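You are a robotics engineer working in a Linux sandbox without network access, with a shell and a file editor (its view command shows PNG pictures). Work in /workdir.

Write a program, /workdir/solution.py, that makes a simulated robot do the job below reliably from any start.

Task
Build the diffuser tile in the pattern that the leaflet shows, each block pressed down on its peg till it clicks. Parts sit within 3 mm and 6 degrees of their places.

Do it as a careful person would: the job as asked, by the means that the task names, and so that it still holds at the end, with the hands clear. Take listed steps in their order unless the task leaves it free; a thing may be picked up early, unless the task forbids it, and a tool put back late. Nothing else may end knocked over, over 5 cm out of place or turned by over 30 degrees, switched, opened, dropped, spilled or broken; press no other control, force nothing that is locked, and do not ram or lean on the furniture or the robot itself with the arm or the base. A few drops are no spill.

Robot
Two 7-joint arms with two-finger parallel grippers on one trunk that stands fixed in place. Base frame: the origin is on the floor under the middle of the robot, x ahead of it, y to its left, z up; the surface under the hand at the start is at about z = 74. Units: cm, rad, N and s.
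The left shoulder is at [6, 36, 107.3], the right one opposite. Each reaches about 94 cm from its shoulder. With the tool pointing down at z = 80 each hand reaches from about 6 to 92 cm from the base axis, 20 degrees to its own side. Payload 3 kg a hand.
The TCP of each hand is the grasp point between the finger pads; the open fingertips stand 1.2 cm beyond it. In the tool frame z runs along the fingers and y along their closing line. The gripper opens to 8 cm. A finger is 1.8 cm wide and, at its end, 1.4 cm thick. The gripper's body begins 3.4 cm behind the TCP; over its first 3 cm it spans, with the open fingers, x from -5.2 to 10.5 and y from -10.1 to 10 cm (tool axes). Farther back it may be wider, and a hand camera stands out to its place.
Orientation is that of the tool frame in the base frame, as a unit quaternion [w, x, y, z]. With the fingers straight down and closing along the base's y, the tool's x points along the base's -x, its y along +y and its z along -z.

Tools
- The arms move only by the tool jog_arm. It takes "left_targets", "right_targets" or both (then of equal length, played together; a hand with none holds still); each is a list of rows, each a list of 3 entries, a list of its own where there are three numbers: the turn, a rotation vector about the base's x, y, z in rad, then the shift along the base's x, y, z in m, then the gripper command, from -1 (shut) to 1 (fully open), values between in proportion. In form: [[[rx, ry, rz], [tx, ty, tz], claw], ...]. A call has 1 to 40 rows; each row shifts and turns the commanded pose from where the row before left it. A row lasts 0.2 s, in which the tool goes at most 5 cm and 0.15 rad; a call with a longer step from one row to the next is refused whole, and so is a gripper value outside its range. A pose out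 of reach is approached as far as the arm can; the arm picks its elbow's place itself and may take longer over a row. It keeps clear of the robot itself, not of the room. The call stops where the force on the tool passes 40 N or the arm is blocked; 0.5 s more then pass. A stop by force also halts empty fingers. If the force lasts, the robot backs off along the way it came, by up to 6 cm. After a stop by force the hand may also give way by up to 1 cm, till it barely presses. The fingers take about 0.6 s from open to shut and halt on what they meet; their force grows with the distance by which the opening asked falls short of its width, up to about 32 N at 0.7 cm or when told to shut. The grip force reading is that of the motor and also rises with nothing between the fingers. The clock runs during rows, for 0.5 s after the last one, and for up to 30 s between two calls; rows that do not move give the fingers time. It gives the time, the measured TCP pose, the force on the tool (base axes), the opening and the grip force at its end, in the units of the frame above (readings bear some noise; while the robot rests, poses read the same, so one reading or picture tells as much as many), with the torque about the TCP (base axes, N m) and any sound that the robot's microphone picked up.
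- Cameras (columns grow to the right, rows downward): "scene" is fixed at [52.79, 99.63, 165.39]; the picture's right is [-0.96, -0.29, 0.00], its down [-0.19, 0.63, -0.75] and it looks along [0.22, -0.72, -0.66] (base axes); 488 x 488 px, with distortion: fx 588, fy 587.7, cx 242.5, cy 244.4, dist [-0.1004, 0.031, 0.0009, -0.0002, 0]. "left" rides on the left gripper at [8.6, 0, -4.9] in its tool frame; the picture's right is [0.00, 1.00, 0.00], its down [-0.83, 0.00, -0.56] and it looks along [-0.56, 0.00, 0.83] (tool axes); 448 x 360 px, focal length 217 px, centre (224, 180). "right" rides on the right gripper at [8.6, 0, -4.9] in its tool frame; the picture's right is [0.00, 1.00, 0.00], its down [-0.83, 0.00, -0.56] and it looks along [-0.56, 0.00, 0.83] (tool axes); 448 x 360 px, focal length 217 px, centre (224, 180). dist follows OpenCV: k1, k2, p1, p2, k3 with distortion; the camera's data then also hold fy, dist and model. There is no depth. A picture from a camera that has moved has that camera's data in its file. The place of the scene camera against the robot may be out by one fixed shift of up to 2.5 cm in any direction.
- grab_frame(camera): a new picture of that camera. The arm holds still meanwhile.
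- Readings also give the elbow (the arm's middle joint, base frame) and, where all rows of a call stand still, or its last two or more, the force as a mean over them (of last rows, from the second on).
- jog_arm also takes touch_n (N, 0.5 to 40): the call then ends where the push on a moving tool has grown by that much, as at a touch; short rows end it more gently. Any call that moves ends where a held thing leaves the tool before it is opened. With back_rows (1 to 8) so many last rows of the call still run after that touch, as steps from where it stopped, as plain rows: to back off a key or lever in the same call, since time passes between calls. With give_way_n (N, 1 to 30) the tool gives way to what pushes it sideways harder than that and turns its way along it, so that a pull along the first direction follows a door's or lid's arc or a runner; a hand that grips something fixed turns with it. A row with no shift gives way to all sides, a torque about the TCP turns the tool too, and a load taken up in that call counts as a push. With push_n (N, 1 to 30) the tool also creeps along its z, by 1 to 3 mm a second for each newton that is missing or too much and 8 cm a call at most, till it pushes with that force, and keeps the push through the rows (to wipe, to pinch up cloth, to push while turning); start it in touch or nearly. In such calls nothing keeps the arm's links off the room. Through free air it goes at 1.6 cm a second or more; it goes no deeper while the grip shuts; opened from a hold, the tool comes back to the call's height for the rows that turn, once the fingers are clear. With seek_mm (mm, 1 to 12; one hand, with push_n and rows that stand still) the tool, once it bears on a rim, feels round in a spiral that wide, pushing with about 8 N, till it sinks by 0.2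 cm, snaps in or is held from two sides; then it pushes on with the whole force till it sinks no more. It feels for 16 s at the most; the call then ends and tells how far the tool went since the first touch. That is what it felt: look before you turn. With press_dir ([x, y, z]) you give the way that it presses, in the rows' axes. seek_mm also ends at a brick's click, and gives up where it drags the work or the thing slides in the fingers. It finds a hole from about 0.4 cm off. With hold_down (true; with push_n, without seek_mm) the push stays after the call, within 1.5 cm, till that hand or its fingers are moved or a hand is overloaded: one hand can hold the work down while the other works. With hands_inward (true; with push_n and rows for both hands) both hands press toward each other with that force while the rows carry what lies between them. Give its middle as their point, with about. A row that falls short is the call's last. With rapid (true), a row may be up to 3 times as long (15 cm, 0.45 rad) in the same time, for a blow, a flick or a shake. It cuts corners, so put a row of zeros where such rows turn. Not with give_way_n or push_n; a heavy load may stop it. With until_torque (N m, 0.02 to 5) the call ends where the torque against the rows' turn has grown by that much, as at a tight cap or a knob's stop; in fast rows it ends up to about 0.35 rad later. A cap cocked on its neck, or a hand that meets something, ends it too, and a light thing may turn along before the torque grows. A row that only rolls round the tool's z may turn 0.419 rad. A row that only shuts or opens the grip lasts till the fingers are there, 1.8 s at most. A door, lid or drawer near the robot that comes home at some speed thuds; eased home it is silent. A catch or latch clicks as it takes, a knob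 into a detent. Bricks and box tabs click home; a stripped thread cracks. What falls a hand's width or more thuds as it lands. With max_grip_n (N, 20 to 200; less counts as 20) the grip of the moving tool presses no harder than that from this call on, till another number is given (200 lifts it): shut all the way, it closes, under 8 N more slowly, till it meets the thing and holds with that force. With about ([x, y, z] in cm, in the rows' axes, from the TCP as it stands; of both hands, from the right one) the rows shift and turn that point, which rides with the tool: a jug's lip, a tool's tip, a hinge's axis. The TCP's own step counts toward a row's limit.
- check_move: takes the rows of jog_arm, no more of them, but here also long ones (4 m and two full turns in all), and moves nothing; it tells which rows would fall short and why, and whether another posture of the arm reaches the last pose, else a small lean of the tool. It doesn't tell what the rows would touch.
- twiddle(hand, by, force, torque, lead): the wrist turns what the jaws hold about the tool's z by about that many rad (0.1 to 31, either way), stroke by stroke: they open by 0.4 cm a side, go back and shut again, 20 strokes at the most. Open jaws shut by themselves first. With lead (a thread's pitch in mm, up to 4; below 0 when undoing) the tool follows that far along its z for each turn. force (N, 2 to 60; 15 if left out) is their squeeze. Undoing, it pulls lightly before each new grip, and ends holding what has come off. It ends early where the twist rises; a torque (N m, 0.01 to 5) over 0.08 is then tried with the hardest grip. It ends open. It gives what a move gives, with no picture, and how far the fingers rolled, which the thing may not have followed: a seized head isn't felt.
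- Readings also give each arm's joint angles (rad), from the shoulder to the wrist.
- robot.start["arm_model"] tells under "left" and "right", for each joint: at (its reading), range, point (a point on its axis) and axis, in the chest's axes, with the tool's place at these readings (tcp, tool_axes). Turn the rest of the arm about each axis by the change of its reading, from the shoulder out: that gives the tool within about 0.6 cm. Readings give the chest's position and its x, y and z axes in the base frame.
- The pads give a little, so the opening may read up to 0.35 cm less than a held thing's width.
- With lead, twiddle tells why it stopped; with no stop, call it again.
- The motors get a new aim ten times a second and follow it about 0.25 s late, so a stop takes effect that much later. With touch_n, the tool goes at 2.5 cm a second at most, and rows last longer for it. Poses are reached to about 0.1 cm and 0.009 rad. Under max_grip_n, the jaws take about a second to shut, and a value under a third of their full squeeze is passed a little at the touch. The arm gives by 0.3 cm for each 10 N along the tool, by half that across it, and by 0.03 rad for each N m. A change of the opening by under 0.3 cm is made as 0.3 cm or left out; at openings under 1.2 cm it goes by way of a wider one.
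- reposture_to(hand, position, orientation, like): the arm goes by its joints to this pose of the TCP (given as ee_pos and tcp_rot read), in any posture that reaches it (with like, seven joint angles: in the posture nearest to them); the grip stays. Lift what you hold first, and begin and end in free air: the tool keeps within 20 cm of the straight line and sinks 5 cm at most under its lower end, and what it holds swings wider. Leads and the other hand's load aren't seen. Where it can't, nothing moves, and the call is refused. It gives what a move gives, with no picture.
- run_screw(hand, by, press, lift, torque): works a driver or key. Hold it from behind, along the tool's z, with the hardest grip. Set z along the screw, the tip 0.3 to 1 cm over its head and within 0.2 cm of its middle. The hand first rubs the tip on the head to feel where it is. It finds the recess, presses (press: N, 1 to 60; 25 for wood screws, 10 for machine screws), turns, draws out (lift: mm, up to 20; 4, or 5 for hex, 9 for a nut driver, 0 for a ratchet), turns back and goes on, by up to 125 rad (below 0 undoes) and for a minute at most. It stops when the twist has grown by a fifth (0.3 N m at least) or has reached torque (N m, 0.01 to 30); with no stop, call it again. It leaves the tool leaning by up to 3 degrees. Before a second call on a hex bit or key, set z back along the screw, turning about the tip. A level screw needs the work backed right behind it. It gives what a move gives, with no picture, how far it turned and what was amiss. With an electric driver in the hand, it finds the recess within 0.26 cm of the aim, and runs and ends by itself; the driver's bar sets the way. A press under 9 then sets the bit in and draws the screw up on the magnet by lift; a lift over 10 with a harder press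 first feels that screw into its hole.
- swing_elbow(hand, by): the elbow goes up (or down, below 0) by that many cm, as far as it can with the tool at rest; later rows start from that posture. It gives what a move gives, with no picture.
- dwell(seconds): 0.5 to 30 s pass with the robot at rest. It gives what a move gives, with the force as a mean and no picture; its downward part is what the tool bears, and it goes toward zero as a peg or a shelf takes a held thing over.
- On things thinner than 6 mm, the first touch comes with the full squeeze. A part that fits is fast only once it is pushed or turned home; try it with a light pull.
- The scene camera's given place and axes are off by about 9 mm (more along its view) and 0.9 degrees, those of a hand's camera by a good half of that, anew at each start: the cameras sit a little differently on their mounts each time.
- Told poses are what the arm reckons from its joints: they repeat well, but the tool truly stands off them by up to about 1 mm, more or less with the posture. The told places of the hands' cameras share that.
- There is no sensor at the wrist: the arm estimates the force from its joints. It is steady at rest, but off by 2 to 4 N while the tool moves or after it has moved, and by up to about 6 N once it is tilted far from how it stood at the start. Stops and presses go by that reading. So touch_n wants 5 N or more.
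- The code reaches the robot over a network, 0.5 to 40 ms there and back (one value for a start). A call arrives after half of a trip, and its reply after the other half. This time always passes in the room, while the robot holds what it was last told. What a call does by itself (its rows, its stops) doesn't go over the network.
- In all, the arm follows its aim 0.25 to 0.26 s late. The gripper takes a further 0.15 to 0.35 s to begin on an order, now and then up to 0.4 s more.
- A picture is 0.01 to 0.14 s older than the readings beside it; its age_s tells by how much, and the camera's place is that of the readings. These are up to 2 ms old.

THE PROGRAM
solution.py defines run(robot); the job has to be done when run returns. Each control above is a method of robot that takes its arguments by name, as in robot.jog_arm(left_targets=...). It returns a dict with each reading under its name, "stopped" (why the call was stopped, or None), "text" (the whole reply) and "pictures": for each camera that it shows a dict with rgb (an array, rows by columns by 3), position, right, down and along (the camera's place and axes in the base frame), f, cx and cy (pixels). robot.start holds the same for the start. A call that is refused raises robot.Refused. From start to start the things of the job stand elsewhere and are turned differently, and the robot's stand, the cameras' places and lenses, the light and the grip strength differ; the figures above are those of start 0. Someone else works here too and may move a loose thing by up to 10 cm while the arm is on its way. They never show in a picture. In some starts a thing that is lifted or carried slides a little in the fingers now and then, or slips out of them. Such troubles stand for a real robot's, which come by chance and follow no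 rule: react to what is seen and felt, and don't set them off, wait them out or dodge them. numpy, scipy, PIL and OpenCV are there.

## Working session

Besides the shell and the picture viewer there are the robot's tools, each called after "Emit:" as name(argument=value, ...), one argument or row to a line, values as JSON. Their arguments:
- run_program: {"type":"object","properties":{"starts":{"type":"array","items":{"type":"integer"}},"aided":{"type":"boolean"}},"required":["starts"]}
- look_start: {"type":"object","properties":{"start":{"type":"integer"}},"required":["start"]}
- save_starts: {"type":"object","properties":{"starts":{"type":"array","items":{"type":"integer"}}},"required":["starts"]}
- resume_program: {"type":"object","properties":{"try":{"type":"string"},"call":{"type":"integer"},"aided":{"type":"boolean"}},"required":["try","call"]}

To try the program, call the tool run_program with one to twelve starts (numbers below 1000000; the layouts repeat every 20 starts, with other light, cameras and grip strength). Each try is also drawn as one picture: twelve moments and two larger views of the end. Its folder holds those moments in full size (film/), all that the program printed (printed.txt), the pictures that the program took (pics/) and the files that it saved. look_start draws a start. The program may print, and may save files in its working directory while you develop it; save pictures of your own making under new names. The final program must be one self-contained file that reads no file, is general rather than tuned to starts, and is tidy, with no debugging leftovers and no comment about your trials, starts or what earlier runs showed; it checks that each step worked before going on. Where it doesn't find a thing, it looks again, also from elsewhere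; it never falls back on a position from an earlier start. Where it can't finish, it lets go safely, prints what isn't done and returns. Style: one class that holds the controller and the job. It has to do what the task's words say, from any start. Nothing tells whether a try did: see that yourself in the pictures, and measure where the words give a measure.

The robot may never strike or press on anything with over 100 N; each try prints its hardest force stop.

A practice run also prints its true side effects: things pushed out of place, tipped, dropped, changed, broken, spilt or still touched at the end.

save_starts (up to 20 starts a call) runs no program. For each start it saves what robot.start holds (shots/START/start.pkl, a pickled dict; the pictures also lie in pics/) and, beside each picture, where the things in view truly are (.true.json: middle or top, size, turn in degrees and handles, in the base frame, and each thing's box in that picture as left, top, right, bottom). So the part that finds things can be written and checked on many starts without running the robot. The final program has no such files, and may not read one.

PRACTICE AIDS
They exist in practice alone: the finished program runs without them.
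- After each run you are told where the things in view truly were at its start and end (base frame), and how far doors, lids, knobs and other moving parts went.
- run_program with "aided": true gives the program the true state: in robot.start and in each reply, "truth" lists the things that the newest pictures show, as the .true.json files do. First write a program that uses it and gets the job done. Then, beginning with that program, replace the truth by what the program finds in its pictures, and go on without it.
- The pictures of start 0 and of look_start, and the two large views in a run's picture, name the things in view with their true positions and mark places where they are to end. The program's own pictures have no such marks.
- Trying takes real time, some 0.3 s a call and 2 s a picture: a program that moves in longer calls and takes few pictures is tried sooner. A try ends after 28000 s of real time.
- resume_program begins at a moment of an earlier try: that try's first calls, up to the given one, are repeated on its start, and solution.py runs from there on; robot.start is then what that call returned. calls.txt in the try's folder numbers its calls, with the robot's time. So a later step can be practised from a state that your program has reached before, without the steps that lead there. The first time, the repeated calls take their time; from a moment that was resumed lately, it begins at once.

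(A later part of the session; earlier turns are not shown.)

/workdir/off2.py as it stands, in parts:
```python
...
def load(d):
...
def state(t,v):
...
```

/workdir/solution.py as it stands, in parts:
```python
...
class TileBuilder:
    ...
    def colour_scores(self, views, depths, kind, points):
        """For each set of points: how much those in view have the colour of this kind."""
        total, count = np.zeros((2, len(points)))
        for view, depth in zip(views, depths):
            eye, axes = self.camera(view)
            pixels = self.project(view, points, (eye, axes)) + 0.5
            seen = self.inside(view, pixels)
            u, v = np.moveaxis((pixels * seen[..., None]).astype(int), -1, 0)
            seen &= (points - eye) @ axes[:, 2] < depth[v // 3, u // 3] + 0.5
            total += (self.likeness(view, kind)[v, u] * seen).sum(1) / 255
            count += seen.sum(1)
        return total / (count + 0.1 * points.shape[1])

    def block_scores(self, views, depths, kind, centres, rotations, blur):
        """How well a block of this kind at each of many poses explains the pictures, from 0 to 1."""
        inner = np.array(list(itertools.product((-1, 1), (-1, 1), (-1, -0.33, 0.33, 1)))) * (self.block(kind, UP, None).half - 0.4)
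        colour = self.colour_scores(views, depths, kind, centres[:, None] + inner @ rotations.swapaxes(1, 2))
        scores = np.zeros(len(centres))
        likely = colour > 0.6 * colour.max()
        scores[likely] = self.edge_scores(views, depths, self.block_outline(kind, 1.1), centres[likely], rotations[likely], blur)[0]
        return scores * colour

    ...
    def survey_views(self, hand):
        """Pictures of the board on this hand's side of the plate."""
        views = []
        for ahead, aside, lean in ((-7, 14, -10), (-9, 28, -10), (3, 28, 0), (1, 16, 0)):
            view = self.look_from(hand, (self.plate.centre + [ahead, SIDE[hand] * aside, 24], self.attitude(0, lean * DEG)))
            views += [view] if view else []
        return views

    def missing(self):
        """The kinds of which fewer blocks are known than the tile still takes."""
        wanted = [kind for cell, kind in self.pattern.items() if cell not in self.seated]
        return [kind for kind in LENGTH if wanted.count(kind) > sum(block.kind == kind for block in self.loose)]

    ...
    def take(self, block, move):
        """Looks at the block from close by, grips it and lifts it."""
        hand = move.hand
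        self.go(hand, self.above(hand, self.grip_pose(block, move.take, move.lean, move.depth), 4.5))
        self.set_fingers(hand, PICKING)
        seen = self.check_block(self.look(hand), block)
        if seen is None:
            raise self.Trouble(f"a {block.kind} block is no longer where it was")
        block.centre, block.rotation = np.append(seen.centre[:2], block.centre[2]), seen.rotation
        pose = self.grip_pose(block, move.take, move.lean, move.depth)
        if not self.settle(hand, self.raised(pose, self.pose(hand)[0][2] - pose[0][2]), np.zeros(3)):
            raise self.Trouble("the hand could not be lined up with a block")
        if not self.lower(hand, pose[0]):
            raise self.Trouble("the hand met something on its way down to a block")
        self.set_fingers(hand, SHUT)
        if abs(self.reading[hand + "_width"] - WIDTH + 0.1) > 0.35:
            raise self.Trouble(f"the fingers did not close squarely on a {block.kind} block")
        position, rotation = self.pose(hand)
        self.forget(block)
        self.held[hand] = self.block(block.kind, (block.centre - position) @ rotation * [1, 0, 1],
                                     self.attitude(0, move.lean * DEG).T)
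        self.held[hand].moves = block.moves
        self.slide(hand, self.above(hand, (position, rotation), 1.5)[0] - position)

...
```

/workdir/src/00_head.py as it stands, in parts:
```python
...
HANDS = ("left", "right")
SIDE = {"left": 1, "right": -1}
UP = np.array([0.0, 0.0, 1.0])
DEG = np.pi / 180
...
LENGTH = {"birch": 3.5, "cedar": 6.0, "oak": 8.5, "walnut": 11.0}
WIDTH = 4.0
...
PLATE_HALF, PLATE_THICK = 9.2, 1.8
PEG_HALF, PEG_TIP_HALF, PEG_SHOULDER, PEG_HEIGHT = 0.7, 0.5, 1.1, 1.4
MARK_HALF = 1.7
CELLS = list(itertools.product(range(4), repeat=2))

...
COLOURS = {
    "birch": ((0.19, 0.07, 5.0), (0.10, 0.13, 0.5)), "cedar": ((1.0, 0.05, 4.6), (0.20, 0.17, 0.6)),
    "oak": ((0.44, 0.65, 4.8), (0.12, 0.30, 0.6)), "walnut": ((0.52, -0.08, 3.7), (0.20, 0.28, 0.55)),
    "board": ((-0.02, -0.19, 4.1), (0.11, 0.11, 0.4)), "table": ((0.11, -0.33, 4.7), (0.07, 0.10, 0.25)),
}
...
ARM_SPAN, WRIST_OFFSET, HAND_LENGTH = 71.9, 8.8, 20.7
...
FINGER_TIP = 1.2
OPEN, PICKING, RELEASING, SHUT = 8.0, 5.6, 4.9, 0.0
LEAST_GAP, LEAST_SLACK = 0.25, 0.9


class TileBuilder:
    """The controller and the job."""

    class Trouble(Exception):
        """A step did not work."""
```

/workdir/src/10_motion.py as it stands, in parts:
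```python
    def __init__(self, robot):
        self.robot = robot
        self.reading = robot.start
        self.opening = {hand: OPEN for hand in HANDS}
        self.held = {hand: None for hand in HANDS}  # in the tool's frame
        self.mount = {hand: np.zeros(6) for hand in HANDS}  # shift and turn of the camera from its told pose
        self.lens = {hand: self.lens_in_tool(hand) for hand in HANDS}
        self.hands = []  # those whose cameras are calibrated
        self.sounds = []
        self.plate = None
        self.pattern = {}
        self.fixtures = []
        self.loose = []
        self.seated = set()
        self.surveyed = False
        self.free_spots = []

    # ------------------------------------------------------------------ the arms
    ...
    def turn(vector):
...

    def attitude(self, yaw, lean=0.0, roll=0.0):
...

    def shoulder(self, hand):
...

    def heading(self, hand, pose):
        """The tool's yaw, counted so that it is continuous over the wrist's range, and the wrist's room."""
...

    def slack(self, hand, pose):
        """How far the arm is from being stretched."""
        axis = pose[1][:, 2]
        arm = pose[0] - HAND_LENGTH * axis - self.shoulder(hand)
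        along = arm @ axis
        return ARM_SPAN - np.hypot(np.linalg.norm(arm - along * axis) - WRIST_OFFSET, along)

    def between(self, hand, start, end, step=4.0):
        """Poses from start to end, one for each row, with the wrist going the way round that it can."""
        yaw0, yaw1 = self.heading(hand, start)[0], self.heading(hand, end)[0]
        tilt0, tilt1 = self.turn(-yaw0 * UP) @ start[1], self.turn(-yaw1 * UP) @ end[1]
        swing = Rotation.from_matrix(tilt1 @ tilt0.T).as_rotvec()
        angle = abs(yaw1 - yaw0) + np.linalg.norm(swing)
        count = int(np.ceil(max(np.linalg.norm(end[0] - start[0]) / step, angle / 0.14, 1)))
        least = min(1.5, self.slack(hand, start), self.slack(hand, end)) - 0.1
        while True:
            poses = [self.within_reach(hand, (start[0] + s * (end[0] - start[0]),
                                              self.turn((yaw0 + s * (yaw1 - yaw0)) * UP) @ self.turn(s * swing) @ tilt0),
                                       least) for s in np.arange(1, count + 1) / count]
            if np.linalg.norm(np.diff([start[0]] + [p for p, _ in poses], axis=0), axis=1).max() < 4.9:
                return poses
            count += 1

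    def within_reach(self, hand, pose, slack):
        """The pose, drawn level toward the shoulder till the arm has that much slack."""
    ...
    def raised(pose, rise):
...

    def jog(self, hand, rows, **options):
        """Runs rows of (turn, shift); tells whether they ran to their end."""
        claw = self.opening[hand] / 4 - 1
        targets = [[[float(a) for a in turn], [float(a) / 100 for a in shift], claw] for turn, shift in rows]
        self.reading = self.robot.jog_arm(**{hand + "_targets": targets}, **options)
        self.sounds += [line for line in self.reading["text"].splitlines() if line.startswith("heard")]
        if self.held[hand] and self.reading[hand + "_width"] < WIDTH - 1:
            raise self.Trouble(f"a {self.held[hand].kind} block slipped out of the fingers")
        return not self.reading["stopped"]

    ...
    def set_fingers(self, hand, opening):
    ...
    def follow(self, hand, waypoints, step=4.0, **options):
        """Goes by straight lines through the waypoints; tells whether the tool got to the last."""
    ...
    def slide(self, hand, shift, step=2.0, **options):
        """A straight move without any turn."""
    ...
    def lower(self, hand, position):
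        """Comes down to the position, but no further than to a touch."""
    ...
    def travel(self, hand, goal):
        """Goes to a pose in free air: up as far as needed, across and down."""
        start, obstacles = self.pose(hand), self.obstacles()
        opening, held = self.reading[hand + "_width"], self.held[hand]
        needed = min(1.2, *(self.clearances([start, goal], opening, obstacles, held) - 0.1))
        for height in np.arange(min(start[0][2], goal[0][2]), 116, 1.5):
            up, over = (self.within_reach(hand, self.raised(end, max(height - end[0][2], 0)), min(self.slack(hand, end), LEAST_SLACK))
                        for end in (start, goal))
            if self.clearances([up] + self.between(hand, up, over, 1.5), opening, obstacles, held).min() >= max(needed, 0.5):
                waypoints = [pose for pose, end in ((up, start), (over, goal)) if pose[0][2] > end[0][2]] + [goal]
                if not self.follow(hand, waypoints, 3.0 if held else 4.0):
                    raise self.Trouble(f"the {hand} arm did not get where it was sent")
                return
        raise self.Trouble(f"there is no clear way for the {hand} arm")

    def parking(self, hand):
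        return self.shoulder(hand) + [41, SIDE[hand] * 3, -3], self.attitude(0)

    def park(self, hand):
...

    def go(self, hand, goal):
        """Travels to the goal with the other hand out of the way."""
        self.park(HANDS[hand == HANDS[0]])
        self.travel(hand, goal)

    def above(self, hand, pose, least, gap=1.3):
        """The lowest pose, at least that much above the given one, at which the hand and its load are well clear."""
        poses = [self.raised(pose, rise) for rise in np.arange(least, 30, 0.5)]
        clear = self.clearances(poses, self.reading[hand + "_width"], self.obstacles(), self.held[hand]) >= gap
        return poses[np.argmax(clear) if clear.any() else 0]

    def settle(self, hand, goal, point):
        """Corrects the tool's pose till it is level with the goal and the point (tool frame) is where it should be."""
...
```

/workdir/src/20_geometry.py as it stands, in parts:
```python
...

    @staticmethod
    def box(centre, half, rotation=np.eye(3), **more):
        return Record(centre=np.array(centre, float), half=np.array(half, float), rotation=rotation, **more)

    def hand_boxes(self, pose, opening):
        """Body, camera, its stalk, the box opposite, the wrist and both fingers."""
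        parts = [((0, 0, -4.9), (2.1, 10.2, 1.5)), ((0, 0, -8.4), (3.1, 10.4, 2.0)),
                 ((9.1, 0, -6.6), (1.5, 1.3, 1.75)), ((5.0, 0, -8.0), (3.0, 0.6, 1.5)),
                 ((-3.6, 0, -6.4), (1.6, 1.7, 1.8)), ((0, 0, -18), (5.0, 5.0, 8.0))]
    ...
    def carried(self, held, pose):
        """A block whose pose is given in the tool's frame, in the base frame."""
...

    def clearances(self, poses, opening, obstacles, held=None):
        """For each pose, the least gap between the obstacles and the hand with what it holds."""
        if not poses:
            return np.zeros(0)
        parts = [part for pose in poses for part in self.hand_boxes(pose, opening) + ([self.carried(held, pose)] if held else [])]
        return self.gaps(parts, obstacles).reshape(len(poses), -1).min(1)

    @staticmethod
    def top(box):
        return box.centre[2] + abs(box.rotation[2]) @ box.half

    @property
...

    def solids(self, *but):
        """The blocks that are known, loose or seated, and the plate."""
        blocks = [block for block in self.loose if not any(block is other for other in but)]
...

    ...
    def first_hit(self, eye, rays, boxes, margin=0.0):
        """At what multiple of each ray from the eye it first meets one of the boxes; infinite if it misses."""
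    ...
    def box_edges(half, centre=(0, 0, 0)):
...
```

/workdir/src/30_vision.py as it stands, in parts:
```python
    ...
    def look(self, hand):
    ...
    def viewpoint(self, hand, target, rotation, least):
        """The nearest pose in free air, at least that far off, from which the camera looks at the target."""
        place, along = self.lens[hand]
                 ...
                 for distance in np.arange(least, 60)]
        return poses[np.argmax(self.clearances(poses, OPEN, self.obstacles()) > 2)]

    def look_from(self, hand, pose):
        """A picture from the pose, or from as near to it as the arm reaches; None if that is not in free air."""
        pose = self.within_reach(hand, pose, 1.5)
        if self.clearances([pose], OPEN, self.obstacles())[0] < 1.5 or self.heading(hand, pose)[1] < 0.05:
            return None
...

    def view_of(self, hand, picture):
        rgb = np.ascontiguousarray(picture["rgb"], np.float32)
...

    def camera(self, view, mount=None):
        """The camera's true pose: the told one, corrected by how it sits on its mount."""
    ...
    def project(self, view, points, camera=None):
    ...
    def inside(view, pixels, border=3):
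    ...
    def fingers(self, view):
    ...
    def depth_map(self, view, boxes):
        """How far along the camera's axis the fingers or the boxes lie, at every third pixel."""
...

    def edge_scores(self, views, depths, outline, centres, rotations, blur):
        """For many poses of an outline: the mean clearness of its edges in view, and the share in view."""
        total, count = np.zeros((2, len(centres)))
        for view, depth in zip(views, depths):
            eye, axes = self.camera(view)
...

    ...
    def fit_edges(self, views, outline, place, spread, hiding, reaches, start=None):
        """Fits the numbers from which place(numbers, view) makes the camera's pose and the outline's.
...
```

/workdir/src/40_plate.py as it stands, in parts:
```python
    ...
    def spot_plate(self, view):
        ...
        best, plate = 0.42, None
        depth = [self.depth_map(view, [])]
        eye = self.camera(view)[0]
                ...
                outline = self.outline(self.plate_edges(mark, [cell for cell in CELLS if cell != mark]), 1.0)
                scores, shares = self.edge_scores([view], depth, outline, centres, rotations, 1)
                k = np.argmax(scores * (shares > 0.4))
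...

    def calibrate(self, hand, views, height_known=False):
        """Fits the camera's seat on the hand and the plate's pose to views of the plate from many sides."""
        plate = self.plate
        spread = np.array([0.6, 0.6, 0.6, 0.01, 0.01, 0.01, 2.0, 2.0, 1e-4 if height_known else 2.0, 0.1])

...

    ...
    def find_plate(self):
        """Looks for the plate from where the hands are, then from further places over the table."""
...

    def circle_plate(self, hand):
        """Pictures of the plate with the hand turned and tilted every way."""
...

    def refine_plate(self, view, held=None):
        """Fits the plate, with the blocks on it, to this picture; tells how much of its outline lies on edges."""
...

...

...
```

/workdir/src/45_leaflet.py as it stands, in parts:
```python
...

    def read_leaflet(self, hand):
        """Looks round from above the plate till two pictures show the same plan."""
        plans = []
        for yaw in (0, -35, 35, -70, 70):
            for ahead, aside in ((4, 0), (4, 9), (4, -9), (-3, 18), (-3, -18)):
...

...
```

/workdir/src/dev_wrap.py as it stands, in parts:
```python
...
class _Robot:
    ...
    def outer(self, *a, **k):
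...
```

```bash
cd /workdir && python - <<'E'
import pickle,glob,re,numpy as np
O=pickle.load(open(sorted(glob.glob('runs/*/chk.pkl'))[-1],'rb'))
for o in O:
    if 'every' not in o['r']['text']: print(o['h'],o['p'].round(0),round(o['lean']),round(o['az']),o['flip'],round(o['roll']),o['n'],o['r']['text'][28:110])
print(sum(o['h']=='left' for o in O))
import json
for n in (0,5):
  print({x['name']:(x.get('centre'),x.get('size')) for f in glob.glob(f'shots/{n}/pics/*.true.json') for x in json.load(open(f))['things'] if 'block' not in x['name']})
E
```

```text
right [60. 21. 90.] 40 -59 0 0 10  row 8, 9, 10 (row 8: the arm would meet the other arm; short by 0.5 cm and 0.0 ra
right [60. 27. 90.] 42 -60 1 0 15  row 12, 13, 14, 15 (row 12: the arm would meet the other arm; short by 3.0 cm and
right [63. 14. 91.] 57 -76 1 0 15  row 13, 14, 15 (row 13: the arm would meet the other arm; short by 3.7 cm and 0.1
right [66. 23. 84.] 60 -51 1 0 17  row 14, 15, 16, 17 (row 14: the arm would meet the other arm; short by 4.6 cm and
right [64. 24. 82.] 57 -61 1 0 16  row 12, 13, 14, 15, 16 (row 12: the arm would meet the other arm; short by 3.4 cm
right [64. 30. 82.] 60 -41 1 0 17  row 12, 13, 14, 15, 16, 17 (row 12: the arm would meet the other arm; short by 0.
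right [64. 25. 80.] 54 -57 0 0 10  row 9, 10 (row 9: the arm would meet the other arm; short by 3.9 cm and 0.052 rad
right [59. 16. 90.] 52 -86 1 0 14  row 11, 12, 13, 14 (row 11: the arm would meet the other arm; short by 2.2 cm and
right [61. 21. 79.] 47 -70 1 0 15  row 12, 13, 14, 15 (row 12: the arm would meet the other arm; short by 3.4 cm and
right [57. 35. 80.] 47 -27 0 0 11  row 9, 10, 11 (row 9: the arm would meet the other arm; short by 2.6 cm and 0.035
right [59. 13. 84.] 56 -83 1 0 14  row 12, 13, 14 (row 12: the arm would meet the other arm; short by 1.9 cm and 0.0
right [63. 32. 89.] 55 -33 1 0 18  row 14, 15, 16, 17, 18 (row 14: the arm would meet the other arm; short by 2.7 cm
right [63. 14. 91.] 53 -86 1 0 14  row 12, 13, 14 (row 12: the arm would meet the other arm; short by 3.9 cm and 0.1
right [63. 20. 82.] 51 -76 1 0 14  row 11, 12, 13, 14 (row 11: the arm would meet the other arm; short by 1.4 cm and
right [57. 21. 79.] 32 -100 1 0 12  row 10, 11, 12 (row 10: the arm would meet the other arm; short by 1.6 cm and 0.0
306
{'diffuser board': ([72.0, 11.0, 75.3], [68.0, 32.0, 2.6])}
{'diffuser board': ([72.0, 11.0, 75.3], [68.0, 32.0, 2.6])}
```

```bash
cd /workdir && for s in 1 2 3 4 5 6 7 8; do echo -n "$s: "; grep "heard" runs/009_start$s/printed.txt | sed -E "s/.*push_n': ([0-9]+).*heard: ([a-z]+).*/\1\2/; s/.*heard: (.*)/other:\1/" | sed 's/snap//' | tr '\n' ' '; echo; done; grep -h -B4 -A3 "r  \[.*heard" runs/009_start[1-8]/printed.txt | grep '#' | cut -c1-170 | head -20; grep -h -B6 -A1 "force on the tool passe\|STOP" runs/009_start5/printed.txt | grep -v touch_n | grep -B3 -A1 STOP | cut -c1-200 | head -30
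```

```text
1: 20 20 20 20 20 other:'] 30 30 20 20 30 20 20 20 20 
2: 20 20 30 20 20 20 20 30 20 20 20 20 20 20 20 
3: 20 20 20 30 20 20 20 20 20 10 20 20 10 20 20 
4: 20 20 20 20 20 30 
5: 30 other:'] 20 20 
6: 20 10 10 20 20 20 20 20 30 20 20 20 10 20 
7: 20 10 20 30 20 20 10 20 10 20 20 20 20 20 30 
8: 20 20 20 20 20 20 10 20 30 20 10 20 20 30 30 
      #168 t264 r 5r {'push_n': 20, 'press_dir': [0, 0, -1]} [68.5  13.03 84.04] F [-1.7 -6.6 18.1] w 4.0 29.0  
      #169 t265 r 5r {'push_n': 30, 'press_dir': [0, 0, -1]} [68.53 13.12 84.01] F [-4.4 -7.1 29.8] w 4.0 28.7  
      #170 t269 r 17r  [68.49 13.13 82.07] F [ 3.6 -2.  12. ] w 4.0 29.3  ['heard: snap']
      #171 t271 r 1r  [68.49 13.13 82.07] F [ 4.3 -2.3  0.7] w 4.9 0.1  
      #172 t272 r 3r  [68.45 12.94 85.28] F [ 3.3 -1.6 -0.2] w 4.9 0.2  
      #128 t198 l 5r {'push_n': 10, 'press_dir': [0, 0, -1]} [73.15  4.47 80.53] F [-4.7  1.9 11.3] w 3.94 35.1  
      #129 t200 l 5r {'push_n': 20, 'press_dir': [0, 0, -1]} [73.23  4.47 80.52] F [ 0.5 -3.3 13.7] w 3.94 35.1  
      #130 t201 l 5r {'push_n': 30, 'press_dir': [0, 0, -1]} [73.23  4.45 80.54] F [-4.8 -0.2  4.6] w 3.94 35.3 STOP stopped in row 3 (left hand): the force on the tool p
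      #131 t205 l 17r  [73.19  4.46 80.42] F [-10.5   2.2  16.3] w 3.94 35.2  ['heard: snap']
      #132 t207 l 1r  [73.18  4.46 80.45] F [-0.4 -3.1 -2.7] w 4.94 0.2  
        truth: long oak block [73.5, -4.5, 79.8] yaw -89.0 tilt 1
        truth: short birch block [73.0, 4.5, 79.2] yaw -90.0 tilt 3
      #120 t188 l 5r {'push_n': 30, 'press_dir': [0, 0, -1]} [73.1   4.46 80.49] F [-12.7   5.4  27.7] w 3.94 34.8  
      #121 t190 l 17r  [73.14  4.46 80.54] F [-5.8  0.7  5.1] w 3.94 35.4 STOP stopped in row 9 (left hand): the force on the tool passed its limit at 41 N (the readings 
   press left -> False (0.0s)
--
   settle left ([72.98  4.45 84.89] yaw-0 ax[-0.03 -0.   -1.  ]) -> True (0.0s)
      #128 t198 l 5r {'push_n': 10, 'press_dir': [0, 0, -1]} [73.15  4.47 80.53] F [-4.7  1.9 11.3] w 3.94 35.1  
      #129 t200 l 5r {'push_n': 20, 'press_dir': [0, 0, -1]} [73.23  4.47 80.52] F [ 0.5 -3.3 13.7] w 3.94 35.1  
      #130 t201 l 5r {'push_n': 30, 'press_dir': [0, 0, -1]} [73.23  4.45 80.54] F [-4.8 -0.2  4.6] w 3.94 35.3 STOP stopped in row 3 (left hand): the force on the tool passed its limit at 40 N (the r
        truth: short birch block [73.0, 4.5, 79.1] yaw -90.0 tilt 1
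```

```bash
cd /workdir && grep -B18 -A1 "#170 t269" runs/009_start1/printed.txt | cut -c1-200; echo; grep -B16 -A22 "#121 t190" runs/009_start5/printed.txt | cut -c1-190
```

```text
      #162 t253 r 1r  [ 73.38 -19.04  82.26] F [ 2.1  0.1 -0.9] w 4.0 28.9  
>> mount_block right [0, 2] 1
        truth: medium cedar block [68.5, 13.2, 85.5] yaw -90.0 tilt 0
      #163 t257 r 19r  [68.47 13.16 87.8 ] F [ 2.9 -1.6  0.8] w 4.0 28.9  
      #164 look right view 38
   check_held <view 38> <cedar [ 0.35 -0.    2.2 ] yaw0.0 z[-0.17  0.   -0.98]> -> <cedar [0.25 0.04 2.35] yaw-0.0 z[-0.16  0.   -0.99] support=0.94> (0.3s)
   refine_plate <view 38> <cedar [0.25 0.04 2.35] yaw-0.0 z[-0.16  0.   -0.99] support=0.94> -> 0.69 (0.0s)
     plate <plate [74.87 11.04 77.47] yaw0.4 z[0. 0. 1.]> 
        truth: medium cedar block [68.4, 13.0, 85.1] yaw -89.0 tilt 1
      #165 t258 r 2r  [68.41 13.01 87.39] F [ 3.1 -2.   0.9] w 4.0 29.0  
   settle right ([68.46 13.   87.33] yaw90 ax[-0.    0.16 -0.99]) -> True (0.0s)
        truth: medium cedar block [68.5, 13.0, 81.8] yaw -89.0 tilt 1
      #166 t261 r 9r {'touch_n': 8} [68.46 13.   84.08] F [ 3.8 -2.2  1.9] w 4.0 28.7 STOP stopped in row 9 (right hand): the force on the tool changed by as much as was asked; the  
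      #167 t262 r 5r {'push_n': 10, 'press_dir': [0, 0, -1]} [68.48 13.02 84.05] F [ 1.4 -4.2  9.9] w 4.0 28.8  
      #168 t264 r 5r {'push_n': 20, 'press_dir': [0, 0, -1]} [68.5  13.03 84.04] F [-1.7 -6.6 18.1] w 4.0 29.0  
        truth: medium cedar block [68.5, 13.0, 81.8] yaw -89.0 tilt 2
      #169 t265 r 5r {'push_n': 30, 'press_dir': [0, 0, -1]} [68.53 13.12 84.01] F [-4.4 -7.1 29.8] w 4.0 28.7  
        truth: medium cedar block [68.5, 13.1, 80.4] yaw -90.0 tilt 0
      #170 t269 r 17r  [68.49 13.13 82.07] F [ 3.6 -2.  12. ] w 4.0 29.3  ['heard: snap']
   press right -> True (0.0s)

        truth: short birch block [72.8, 4.5, 84.2] yaw -91.0 tilt 1
      #114 t179 l 14r  [72.84  4.49 85.46] F [-1.6 -2.2 -3.3] w 3.94 35.0  
      #115 look left view 35
   check_held <view 35> <birch [-0.    0.    1.37] yaw0.0 z[ 0.  0. -1.]> -> <birch [-0.07 -0.02  1.26] yaw0.0 z[ 0.04 -0.   -1.  ] support=0.82> (0.2s)
   refine_plate <view 35> <birch [-0.07 -0.02  1.26] yaw0.0 z[ 0.04 -0.   -1.  ] support=0.82> -> 0.90 (0.0s)
     plate <plate [75.11 10.92 77.4 ] yaw-0.2 z[0. 0. 1.]> 
        truth: short birch block [72.8, 4.5, 83.7] yaw -90.0 tilt 2
      #116 t181 l 2r  [72.94  4.48 84.94] F [-0.7 -2.8 -0.9] w 3.94 34.3  
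   settle left ([72.92  4.49 84.91] yaw-0 ax[-0.04 -0.   -1.  ]) -> True (0.0s)
        truth: short birch block [72.9, 4.5, 79.5] yaw -90.0 tilt 2
      #117 t183 l 9r {'touch_n': 8} [73.02  4.47 80.77] F [ 3.1 -1.2 -0.1] w 3.94 34.9  
      #118 t184 l 5r {'push_n': 10, 'press_dir': [0, 0, -1]} [73.08  4.48 80.59] F [-5.3  3.2 10.7] w 3.94 34.6  
      #119 t186 l 5r {'push_n': 20, 'press_dir': [0, 0, -1]} [73.08  4.49 80.56] F [-9.9  5.3 19.7] w 3.94 34.9  
        truth: long oak block [73.5, -4.5, 79.8] yaw -89.0 tilt 1
        truth: short birch block [73.0, 4.5, 79.2] yaw -90.0 tilt 3
      #120 t188 l 5r {'push_n': 30, 'press_dir': [0, 0, -1]} [73.1   4.46 80.49] F [-12.7   5.4  27.7] w 3.94 34.8  
      #121 t190 l 17r  [73.14  4.46 80.54] F [-5.8  0.7  5.1] w 3.94 35.4 STOP stopped in row 9 (left hand): the force on the tool passed its limit at 41 N (the readings 
   press left -> False (0.0s)
        truth: short birch block [73.0, 4.5, 84.0] yaw -90.0 tilt 3
      #122 t191 l 3r  [73.21  4.49 85.24] F [-1.7 -3.2 -1.4] w 3.94 35.5  
        truth: short birch block [72.7, 4.5, 84.2] yaw -90.0 tilt 4
      #123 t192 l 2r  [72.92  4.43 85.43] F [-0.1 -2.  -4.2] w 3.94 35.3  
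      #124 look left view 36
   check_held <view 36> <birch [-0.07 -0.02  1.26] yaw0.0 z[ 0.04 -0.   -1.  ] support=0.82> -> <birch [ 0.   -0.    1.24] yaw0.1 z[ 0.03 -0.   -1.  ] support=0.81> (0.3s)
   refine_plate <view 36> <birch [ 0.   -0.    1.24] yaw0.1 z[ 0.03 -0.   -1.  ] support=0.81> -> 0.93 (0.0s)
     plate <plate [75.13 10.88 77.4 ] yaw-0.3 z[0. 0. 1.]> 
        truth: short birch block [72.8, 4.5, 83.6] yaw -90.0 tilt 3
      #125 t193 l 2r  [72.96  4.47 84.83] F [ 0.9 -2.9 -1. ] w 3.94 35.3  
      #126 t194 l 2r  [72.97  4.47 84.96] F [-0.2 -1.8 -0.5] w 3.94 34.6  
   settle left ([72.98  4.45 84.89] yaw-0 ax[-0.03 -0.   -1.  ]) -> True (0.0s)
      #127 t197 l 9r {'touch_n': 8} [73.06  4.5  80.76] F [ 4.3 -3.2 -2. ] w 3.94 34.6  
      #128 t198 l 5r {'push_n': 10, 'press_dir': [0, 0, -1]} [73.15  4.47 80.53] F [-4.7  1.9 11.3] w 3.94 35.1  
      #129 t200 l 5r {'push_n': 20, 'press_dir': [0, 0, -1]} [73.23  4.47 80.52] F [ 0.5 -3.3 13.7] w 3.94 35.1  
      #130 t201 l 5r {'push_n': 30, 'press_dir': [0, 0, -1]} [73.23  4.45 80.54] F [-4.8 -0.2  4.6] w 3.94 35.3 STOP stopped in row 3 (left hand): the force on the tool passed its limit at 4
        truth: short birch block [73.0, 4.5, 79.1] yaw -90.0 tilt 1
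      #131 t205 l 17r  [73.19  4.46 80.42] F [-10.5   2.2  16.3] w 3.94 35.2  ['heard: snap']
   press left -> True (0.0s)
        truth: short birch block [72.9, 4.5, 79.2] yaw -90.0 tilt 0
      #132 t207 l 1r  [73.18  4.46 80.45] F [-0.4 -3.1 -2.7] w 4.94 0.2  
```

```bash
cd /workdir && cp -r src src_v1 && python - <<'E'
p='src/00_head.py';s=open(p).read()
s=s.replace('''LEAST_GAP, LEAST_SLACK = 0.25, 0.9
''','''LEAST_GAP, LEAST_SLACK = 0.25, 0.9
MOST_LEAN, MOST_LEAN_OUTWARD = 41 * DEG, 57 * DEG

# Yaw (from the way that the arm points), lean and roll of the left hand, in degrees, for looking at a thing.
ROUND_PLATE = ((0, 20, 0), (0, -10, 0), (65, 0, -20), (-65, 0, 25), (-120, -10, 20), (-170, -25, 0))
ROUND_BLOCK = ((100, 8, 0), (50, 14, 0), (0, 14, 0), (-55, 14, 0), (-110, 8, 0), (-175, 0, 0))
''')
s=s.replace('''        self.hands = []  # those whose cameras are calibrated
        self.sounds = []
''','''        self.circles = {}  # the pictures on which each camera is calibrated
        self.failures = []  # hands and poses at which a step went wrong
        self.random = np.random.default_rng(0)
        self.clicked = False
''') if 'self.hands = []' in s else s
open(p,'w').write(s)
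p='src/10_motion.py';s=open(p).read()
s=s.replace('''        self.hands = []  # those whose cameras are calibrated
        self.sounds = []
''','''        self.circles = {}  # for each hand, the pictures on which its camera is calibrated
        self.failures = []  # hands and poses at which a step went wrong
        self.random = np.random.default_rng(0)
        self.clicked = False
''')
s=s.replace('''        self.plate = None
        self.pattern = {}
''','''        self.plate = None
        self.board = None
        self.pattern = {}
''').replace('''        self.free_spots = []
''','')
i=s.index("    def slack(self");j=s.index("    def between(")
s=s[:i]+'''    def wrist(self, hand, pose):
        """Where the wrist bends: behind the hand, and off its axis toward the shoulder."""
        axis = pose[1][:, 2]
        back = pose[0] - HAND_LENGTH * axis
        inward = self.shoulder(hand) - back
        inward -= (inward @ axis) * axis
        return back + WRIST_OFFSET * inward / np.linalg.norm(inward)

    def slack(self, hand, pose):
        """How far the arm is from being stretched."""
        return ARM_SPAN - np.linalg.norm(self.wrist(hand, pose) - self.shoulder(hand))

'''+s[j:]
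s=s.replace('''    def jog(self''','''    @staticmethod
    def backed(pose, distance):
        """The pose, drawn back as steeply as the fingers can slide off what is between them."""
        way = UP - pose[1][2, 1] * pose[1][:, 1]
        return pose[0] + distance * way / np.linalg.norm(way), pose[1]

    def jog(self''')
s=s.replace('''        self.sounds += [line for line in self.reading["text"].splitlines() if line.startswith("heard")]
        if self.held[hand] and self.reading[hand + "_width"] < WIDTH - 1:
            raise self.Trouble(f"a {self.held[hand].kind} block slipped out of the fingers")
''','''        self.clicked |= any(line.startswith("heard") and ("snap" in line or "click" in line)
                            for line in self.reading["text"].splitlines())
        if self.held[hand] and (self.reading[hand + "_width"] < WIDTH - 1 or "left the tool" in str(self.reading["stopped"])):
            self.held[hand] = None
            raise self.Trouble("a block slipped out of the fingers")
''')
s=s.replace("self.clearances([start, goal], opening","self.clearances(hand, [start, goal], opening").replace("self.clearances([up] +","self.clearances(hand, [up] +")
s=s.replace("[41, SIDE[hand] * 3, -3]","[38, SIDE[hand] * 11, 2]")
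s=s.replace('''    def go(self, hand, goal):
        """Travels to the goal with the other hand out of the way."""
        self.park(HANDS[hand == HANDS[0]])
''','''    @staticmethod
    def other(hand):
        return HANDS[1 - HANDS.index(hand)]

    def go(self, hand, goal):
        """Travels to the goal with the other hand out of the way."""
        self.park(self.other(hand))
''')
s=s.replace('''        poses = [self.raised(pose, rise) for rise in np.arange(least, 30, 0.5)]
        clear = self.clearances(poses,''','''        poses = [self.backed(pose, rise) for rise in np.arange(least, 30, 0.5)]
        clear = self.clearances(hand, poses,''')
open(p,'w').write(s)

p='src/20_geometry.py';s=open(p).read()
i=s.index("    def clearances(");j=s.index("    @staticmethod\n    def top(")
s=s[:i]+'''    def clearances(self, hand, poses, opening, obstacles, held=None):
        """For each pose, the least gap between the obstacles and the hand with its wrist and what it holds."""
        parts = []
        for pose in poses:
            parts += self.hand_boxes(pose, opening) + [self.box(self.wrist(hand, pose), (7.5, 7.5, 5.5))]
            parts += [self.carried(held, pose)] if held else []
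        return self.gaps(parts, obstacles).reshape(len(poses), -1).min(1) if poses else np.zeros(0)

'''+s[j:]
s=s.replace('''    def top(box):
        return box.centre[2] + abs(box.rotation[2]) @ box.half
''','''    def bottom(box):
        return box.centre[2] - abs(box.rotation[2]) @ box.half

    @staticmethod
    def upright(block):
        return block.rotation[2, 2] > np.cos(4 * DEG)
''')
s=s.replace('''    def solids(self''','''    def open_cells(self, *kinds):
        return [cell for cell, kind in self.pattern.items() if kind in kinds and cell not in self.seated]

    def solids(self''')
open(p,'w').write(s)

p='src/30_vision.py';s=open(p).read()
s=s.replace("self.clearances(poses, OPEN","self.clearances(hand, poses, OPEN").replace("self.clearances([pose], OPEN","self.clearances(hand, [pose], OPEN")
s=s.replace('''    def view_of(self''','''    def circle(self, hand, target, attitudes, distance):
        """Pictures of the target from all round."""
        side, arm, views = SIDE[hand], target - self.shoulder(hand), []
        for yaw, lean, roll in attitudes:
            rotation = self.attitude(np.arctan2(arm[1], arm[0]) + side * yaw * DEG, lean * DEG, side * roll * DEG)
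            views.append(self.look_from(hand, self.viewpoint(hand, target, rotation, distance)))
        return [view for view in views if view]

    def view_of(self''')
open(p,'w').write(s)

p='src/40_plate.py';s=open(p).read()
i=s.index("    def circle_plate(");j=s.index("    def refine_plate(")
s=s[:i]+'''    def measure_plate(self, hand):
        """Calibrates the hand's camera on the plate; looks a second time from further off if that fails."""
        for distance in (18, 24):
            views = self.circle(hand, self.plate.centre, ROUND_PLATE, distance)
            if self.calibrate(hand, views):
                self.circles[hand] = views
                return
        self.plate = None
        raise self.Trouble(f"the plate could not be measured with the {hand} camera")

'''+s[j:]
open(p,'w').write(s)
E
cat > src/50_blocks.py <<'E'
    # ------------------------------------------------------------------ finding blocks

    def block(self, kind, centre, rotation, **more):
        """A block; its z axis runs from the end with the hole to its top."""
        return self.box(centre, np.array([WIDTH, WIDTH, LENGTH[kind]]) / 2, rotation, kind=kind, **{"moves": 0, "doubtful": False, **more})

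    def block_outline(self, kind, spacing):
        return self.outline(self.box_edges(self.block(kind, UP, None).half), spacing)

    def likeness(self, view, kind):
        """For each pixel, how much its colour is that of this kind of wood, up to 255."""
        if kind not in view.maps:
            red, green, blue = np.log(view.smooth + 8).transpose(2, 0, 1)
            colour = np.stack([red - green, green - blue, red], -1)
            fit = {name: (1 + (((colour - mean) / spread) ** 2).sum(-1) / 8) ** -5 for name, (mean, spread) in COLOURS.items()}
            for name in LENGTH:
                view.maps[name] = (255 * fit[name] / (sum(fit.values()) + 0.003)).astype(np.uint8)
        return view.maps[kind]

    def scene(self, views, solids):
        """Pictures, with the solids that are known to hide things in them."""
        return Record(views=views, solids=solids, depths=[self.depth_map(view, solids) for view in views])

    def colour_scores(self, scene, kind, points):
        """For each set of points: how much those in view have the colour of this kind."""
        total, count = np.zeros((2, len(points)))
        for view, depth in zip(scene.views, scene.depths):
            eye, axes = self.camera(view)
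            pixels = self.project(view, points, (eye, axes)) + 0.5
            seen = self.inside(view, pixels)
            u, v = np.moveaxis((pixels * seen[..., None]).astype(int), -1, 0)
            seen &= (points - eye) @ axes[:, 2] < depth[v // 3, u // 3] + 0.5
            total += (self.likeness(view, kind)[v, u] * seen).sum(1) / 255
            count += seen.sum(1)
        return total / (count + 0.1 * points.shape[1])

    def block_scores(self, scene, kind, centres, rotations, blur):
        """How well a block of this kind at each of many poses explains the pictures, from 0 to 1."""
        inner = np.array(list(itertools.product((-1, 1), (-1, 1), (-1, -0.33, 0.33, 1)))) * (self.block(kind, UP, None).half - 0.4)
        colour = self.colour_scores(scene, kind, centres[:, None] + inner @ rotations.swapaxes(1, 2))
        scores = np.zeros(len(centres))
        likely = colour > 0.6 * colour.max()
        scores[likely] = self.edge_scores(scene, self.block_outline(kind, 1.1), centres[likely], rotations[likely], blur)[0]
        return scores * colour

    def refine_block(self, scene, block, spread):
        """The block, fitted to the edges near it, with its score and the share of its outline that lies on edges."""
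        def place(numbers, view):
            return self.camera(view), (block.centre + numbers[:3], self.turn(numbers[3:]) @ block.rotation)

        numbers, support, count = self.fit_edges(scene.views, self.block_outline(block.kind, 0.35), place, np.array(spread),
                                                 scene.solids, (5, 3, 2, 1.5))
        centre, rotation = place(numbers, scene.views[0])[1]
        return self.block(block.kind, centre, rotation, moves=block.moves, doubtful=block.doubtful, support=support * min(count / 40, 1),
                          score=self.block_scores(scene, block.kind, centre[None], rotation[None], 1)[0])

    def search_standing(self, scene, kind):
        """Blocks of this kind that stand on the board."""
        spots = self.plate.centre[:2] + np.mgrid[-28:22:0.5, -46:46:0.5].reshape(2, -1).T
        centres = np.column_stack([spots, np.full(len(spots), self.floor + LENGTH[kind] / 2)])
        centres = centres[self.colour_scores(scene, kind, centres[:, None] + np.outer([0, LENGTH[kind] / 2 - 0.5], UP)) > 0.4]
        if not len(centres):
            return []
        turns = np.array([self.turn(yaw * DEG * UP) for yaw in range(0, 90, 10)])
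        centres, rotations = np.repeat(centres, len(turns), 0), np.tile(turns, (len(centres), 1, 1))
        scores = self.block_scores(scene, kind, centres, rotations, 2)
        found = []
        while scores.max() > 0.15 and len(found) < 8:
            best = scores.argmax()
            found.append(self.refine_block(scene, self.block(kind, centres[best], rotations[best]), STANDING))
            scores[np.linalg.norm(centres - centres[best], axis=1) < 3] = 0
        return found

    def search_fallen(self, scene, kind, places):
        """Blocks of this kind that lie any way round, with their middle near one of the places."""
        likeness = self.colour_scores(scene, kind, places[:, None] + np.vstack([np.eye(3), -np.eye(3)]))
        places, likeness = places[likeness > 0.35], likeness[likeness > 0.35]
        free = self.gaps([self.box(place, np.zeros(3)) for place in places], scene.solids).min(1) > 1 if len(places) else []
        if not np.any(free):
            return []
        random, count, chances = self.random, 30000, (likeness * free) ** 4
        centres = random.choice(places, count, p=chances / chances.sum()) + random.uniform(-0.5, 0.5, (count, 3))
        tilts = random.normal(0, 0.4, (count, 2)) * random.integers(2, size=(count, 1))
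        angles = np.column_stack([random.uniform(0, 2 * np.pi, count), tilts + np.outer(random.random(count) < 0.7, [np.pi / 2, 0])])
        rotations = Rotation.from_euler("ZXY", angles).as_matrix()
        scores = self.block_scores(scene, kind, centres, rotations, 4)
        for keep, step, blur in ((400, 0.5, 4), (250, 0.4, 3), (150, 0.3, 3), (100, 0.25, 2), (60, 0.2, 2), (40, 0.12, 1)):
            best, tries = self.distinct(centres, rotations, scores, keep), 12000 // keep
            steps = random.normal(0, step, (len(best), tries, 6)) * (random.random((len(best), tries, 6)) < 0.6)
            steps[:, 0] = 0
            centres = (centres[best, None] + steps[..., :3]).reshape(-1, 3)
            rotations = self.turn(steps[..., 3:].reshape(-1, 3) / 3) @ np.repeat(rotations[best], tries, 0)
            scores = self.block_scores(scene, kind, centres, rotations, blur)
            best = scores.reshape(-1, tries).argmax(1) + tries * np.arange(len(best))
            centres, rotations, scores = centres[best], rotations[best], scores[best]
        return [self.refine_block(scene, self.block(kind, centres[k], rotations[k], doubtful=True), FALLEN)
                for k in self.distinct(centres, rotations, scores, 6)]

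    @staticmethod
    def distinct(centres, rotations, scores, count):
        """The best of many poses, leaving out those that are nearly the same as a better one."""
        order, chosen = np.argsort(-scores)[:3000], []
        while len(order) and len(chosen) < count:
            chosen.append(order[0])
            cosines = abs(rotations[order[0]].T @ rotations[order])
            same = (cosines[:, 2, 2] > 0.98) & (cosines[:, 0].max(1) > 0.98)
            order = order[~same | (np.linalg.norm(centres[order] - centres[order[0]], axis=1) > 0.6)]
        return np.array(chosen)

    def missing(self):
        """The kinds of which fewer blocks are known than the tile still takes."""
        return [kind for kind in LENGTH if len(self.open_cells(kind)) > sum(block.kind == kind for block in self.loose)]

    def admit(self, found, least):
        """Adds the best of the found blocks to the known ones, as far as they are missing and have room."""
        for block in sorted(found, key=lambda block: -block.score):
            if block.score > least and block.kind in self.missing() and self.gaps([block], self.solids()).min() > -0.5:
                self.loose.append(block)

    def hole_sign(self, scene, block):
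        """Above zero if the pictures show a hole in the block's lower end, below zero if they show none."""
        ring = np.array([(x, y, 0) for x, y in itertools.product((-1, 0, 1), repeat=2) if x or y])
        signs = []
        for view in scene.views:
            eye = self.camera(view)[0]
            points = block.centre + (np.vstack([0.4 * ring, 1.45 * ring]) - UP * block.half[2]) @ block.rotation.T
            pixels, sight = self.project(view, points), points - eye
            facing = sight[0] @ block.rotation[:, 2] / np.linalg.norm(sight[0])
            if facing > 0.35 and self.inside(view, pixels).all() and self.first_hit(eye, sight, self.fingers(view) + scene.solids).min() > 1:
                light = np.log(cv2.remap(view.smooth, np.float32(pixels)[None], None, cv2.INTER_LINEAR)[0, :, 0] + 6)
                signs.append(np.clip((np.median(light[8:]) - np.median(light[:8]) - 0.12) / 0.12, -1, 1))
        return np.sum(signs) / (len(signs) + 0.5)

    def inspect(self, block):
        """Looks at a block from all round and close by, to learn how it lies and where its hole is."""
        hand = min(HANDS, key=lambda hand: np.linalg.norm(block.centre - self.shoulder(hand)))
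        scene = self.scene(self.circle(hand, block.centre, ROUND_BLOCK, 15), self.solids(block))
        self.forget(block)
        seen = self.examine(scene, block) if scene.views else None
        if seen is None:
            raise self.Trouble(f"a {block.kind} block is not where it seemed to be")
        self.loose.append(seen)

    def examine(self, scene, block):
        """The block that the pictures show near the given one, with its hole at the right end; None if there is none."""
        found = self.search_fallen(scene, block.kind, block.centre + np.mgrid[-3:4, -3:4, -3:4].reshape(3, -1).T)
        best = max(found + [self.refine_block(scene, block, FALLEN)], key=lambda block: block.score)
        if best.score < 0.2 or best.support < 0.4:
            return None
        choices = []
        for axis in np.eye(3) if abs(LENGTH[block.kind] - WIDTH) < 1 else [UP]:
            fitted = self.refine_block(scene, self.block(block.kind, best.centre, best.rotation @ self.turn(np.cross(axis, UP) * np.pi / 2)), FALLEN)
            if abs(fitted.rotation[2]).max() > np.cos(3 * DEG):
                level = np.argmax(abs(fitted.rotation[2]))
                fitted.rotation = self.turn(np.cross(fitted.rotation[:, level], UP) * np.sign(fitted.rotation[2, level])) @ fitted.rotation
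            for flip in (0, np.pi):
                seen = self.block(block.kind, fitted.centre, fitted.rotation @ self.turn([flip, 0, 0]), moves=block.moves)
                choices.append((fitted.support + 0.3 * self.hole_sign(scene, seen) + 0.01 * seen.rotation[2, 2], seen))
        return max(choices, key=lambda choice: choice[0])[1]

    def survey_views(self, hand):
        """Pictures of the board on this hand's side of the plate."""
        spots = ((-7, 14, -10), (-9, 28, -10), (3, 28, 0), (1, 16, 0))
        shift = np.append(self.random.uniform(-2, 2, 2), 0) * min(len(self.failures), 2)
        views = [self.look_from(hand, (self.plate.centre + shift + [ahead, SIDE[hand] * aside, 24], self.attitude(0, lean * DEG)))
                 for ahead, aside, lean in spots]
        return [view for view in views if view]

    def survey(self):
        """Finds all the blocks that are not yet seated."""
        views = [view for hand in HANDS for view in self.survey_views(hand)]
        known = [self.refine_block(self.scene(views, self.solids(block)), block, STANDING) for block in self.loose]
        self.loose = []
        self.admit([block for block in known if block.support > 0.5], 0.3)
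        for _ in range(0 if known else 2):
            scene = self.scene(views, self.solids())
            self.admit([block for kind in self.missing() for block in self.search_standing(scene, kind)], 0.3)
        if self.missing():
            hand = HANDS[len(self.failures) % 2]
            views += self.circle(hand, self.plate.centre, ROUND_PLATE, 26)
        places = self.plate.centre + np.mgrid[-26:21, -48:49, -1:14].reshape(3, -1).T
        while kinds := self.missing():
            scene, count = self.scene(views, self.solids()), len(self.loose)
            found = [block for kind in kinds for block in self.search_fallen(scene, kind, places)]
            self.admit(found, max([0.2] + [0.8 * block.score for block in found]))
            if len(self.loose) == count:
                raise self.Trouble(f"a {kinds[0]} block was not found")
        self.board = self.board or self.find_board(self.scene(views, self.solids()))
        self.surveyed = True

    def find_board(self, scene):
        """The board, from its four edges; where one is not seen, it reaches as far as the things on it."""
        centre, rotation = self.plate.centre - UP * PLATE_THICK, self.plate.rotation
        line = self.outline([((0, -14, 0), (0, 14, 0), UP, UP)], 0.5)
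        extents = []
        for quarter in range(4):
            turned = self.turn(quarter * np.pi / 2 * UP) @ rotation
            distances = max((solid.centre - centre) @ turned[:, 0] + solid.half[0] for solid in scene.solids) + np.arange(0.6, 15, 0.1)
            scores = self.edge_scores(scene, line, centre + np.outer(distances, turned[:, 0]), np.tile(turned, (len(distances), 1, 1)), 1)[0]
            extents.append(distances[np.argmax(scores > max(0.25, 0.6 * scores.max()))])
        high, low = np.append(extents[:2], 0), -np.append(extents[2:], 0)
        return self.box(centre + rotation @ (high + low) / 2, (high - low) / 2, rotation)

    def check_block(self, view, block):
        """Sets the block's place as this picture shows it, if it is still about where it was."""
        scene = self.scene([view], self.solids(block))
        trials = [(block.centre + [dx, dy, 0], self.turn(yaw * DEG * UP) @ block.rotation)
                  for dx, dy in itertools.product(np.arange(-0.8, 0.9, 0.2), repeat=2) for yaw in range(-8, 9, 4)]
        centres, rotations = map(np.array, zip(*trials))
        best = self.block_scores(scene, block.kind, centres, rotations, 2).argmax()
        fitted = self.refine_block(scene, self.block(block.kind, centres[best], rotations[best]), (0.3, 0.3, 1e-4, 1e-4, 1e-4, 0.1))
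        if fitted.support < 0.45 or fitted.score < 0.08:
            raise self.Trouble(f"a {block.kind} block is no longer where it was")
        block.centre, block.rotation = fitted.centre, fitted.rotation

    def check_held(self, view):
        """Sets the held block's pose in the tool's frame as the picture shows it; it may have slid between the pads."""
        held, (position, rotation) = self.held[view.hand], view.tool
        outline = self.block_outline(held.kind, 0.2)

        def fit(centre, turned, freedom):
            def place(numbers, _):
                return self.camera(view), (position + rotation @ (centre + numbers[:3]), rotation @ self.turn(numbers[3:]) @ turned)

            numbers, support, _ = self.fit_edges([view], outline, place, np.array([0.3, 0.05, 0.3, 1e-4, freedom, 1e-4]), [], (6, 4, 2.5, 2))
            return self.block(held.kind, centre + numbers[:3], self.turn(numbers[3:]) @ turned, moves=held.moves, support=support)

        dx, pitch, dz = np.mgrid[-1.2:1.25:0.1, -30:31:2, -1:1.9:0.1].reshape(3, -1)
        turns = self.turn(np.outer(pitch * DEG, [0, 1, 0]))
        centres, rotations = turns @ held.centre + np.column_stack([dx, 0 * dx, dz]), turns @ held.rotation
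        scores = self.edge_scores(self.scene([view], []), self.block_outline(held.kind, 0.8), position + centres @ rotation.T,
                                  rotation @ rotations, 1)[0]
        starts = [(held.centre, held.rotation)] + [(centres[k], rotations[k]) for k in np.argsort(-scores)[:40:8]]
        turned = max((fit(*start, 0.1) for start in starts), key=lambda block: block.support)
        straight = fit(turned.centre, held.rotation, 1e-4)
        pitch = Rotation.from_matrix(turned.rotation @ held.rotation.T).magnitude()
        self.held[view.hand] = straight if straight.support > turned.support - (0.15 if pitch < 2.5 * DEG else 0.03) else turned
        return self.held[view.hand].support > 0.45

E
cat > src/60_plan.py <<'E'
    # ------------------------------------------------------------------ planning

    def hold(self, kind, angle, point, cost):
        """A block in the tool's frame: the tool stands at that angle to its axis, with the TCP at that point in it."""
        rotation = self.attitude(0, angle * DEG).T
        return self.block(kind, -rotation @ point, rotation, cost=cost, angle=angle)

    def top_holds(self, kind):
        """The ways of holding a block by its top, as it must be held to go on a peg."""
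        return [self.hold(kind, angle, UP * (LENGTH[kind] / 2 - depth), (angle / 20) ** 2 + 0.8 - depth)
                for angle in range(-25, 26, 5) for depth in (0.8, 0.55, 0.3)]

    def all_holds(self, kind):
        ends = LENGTH[kind] / 2 - 0.9
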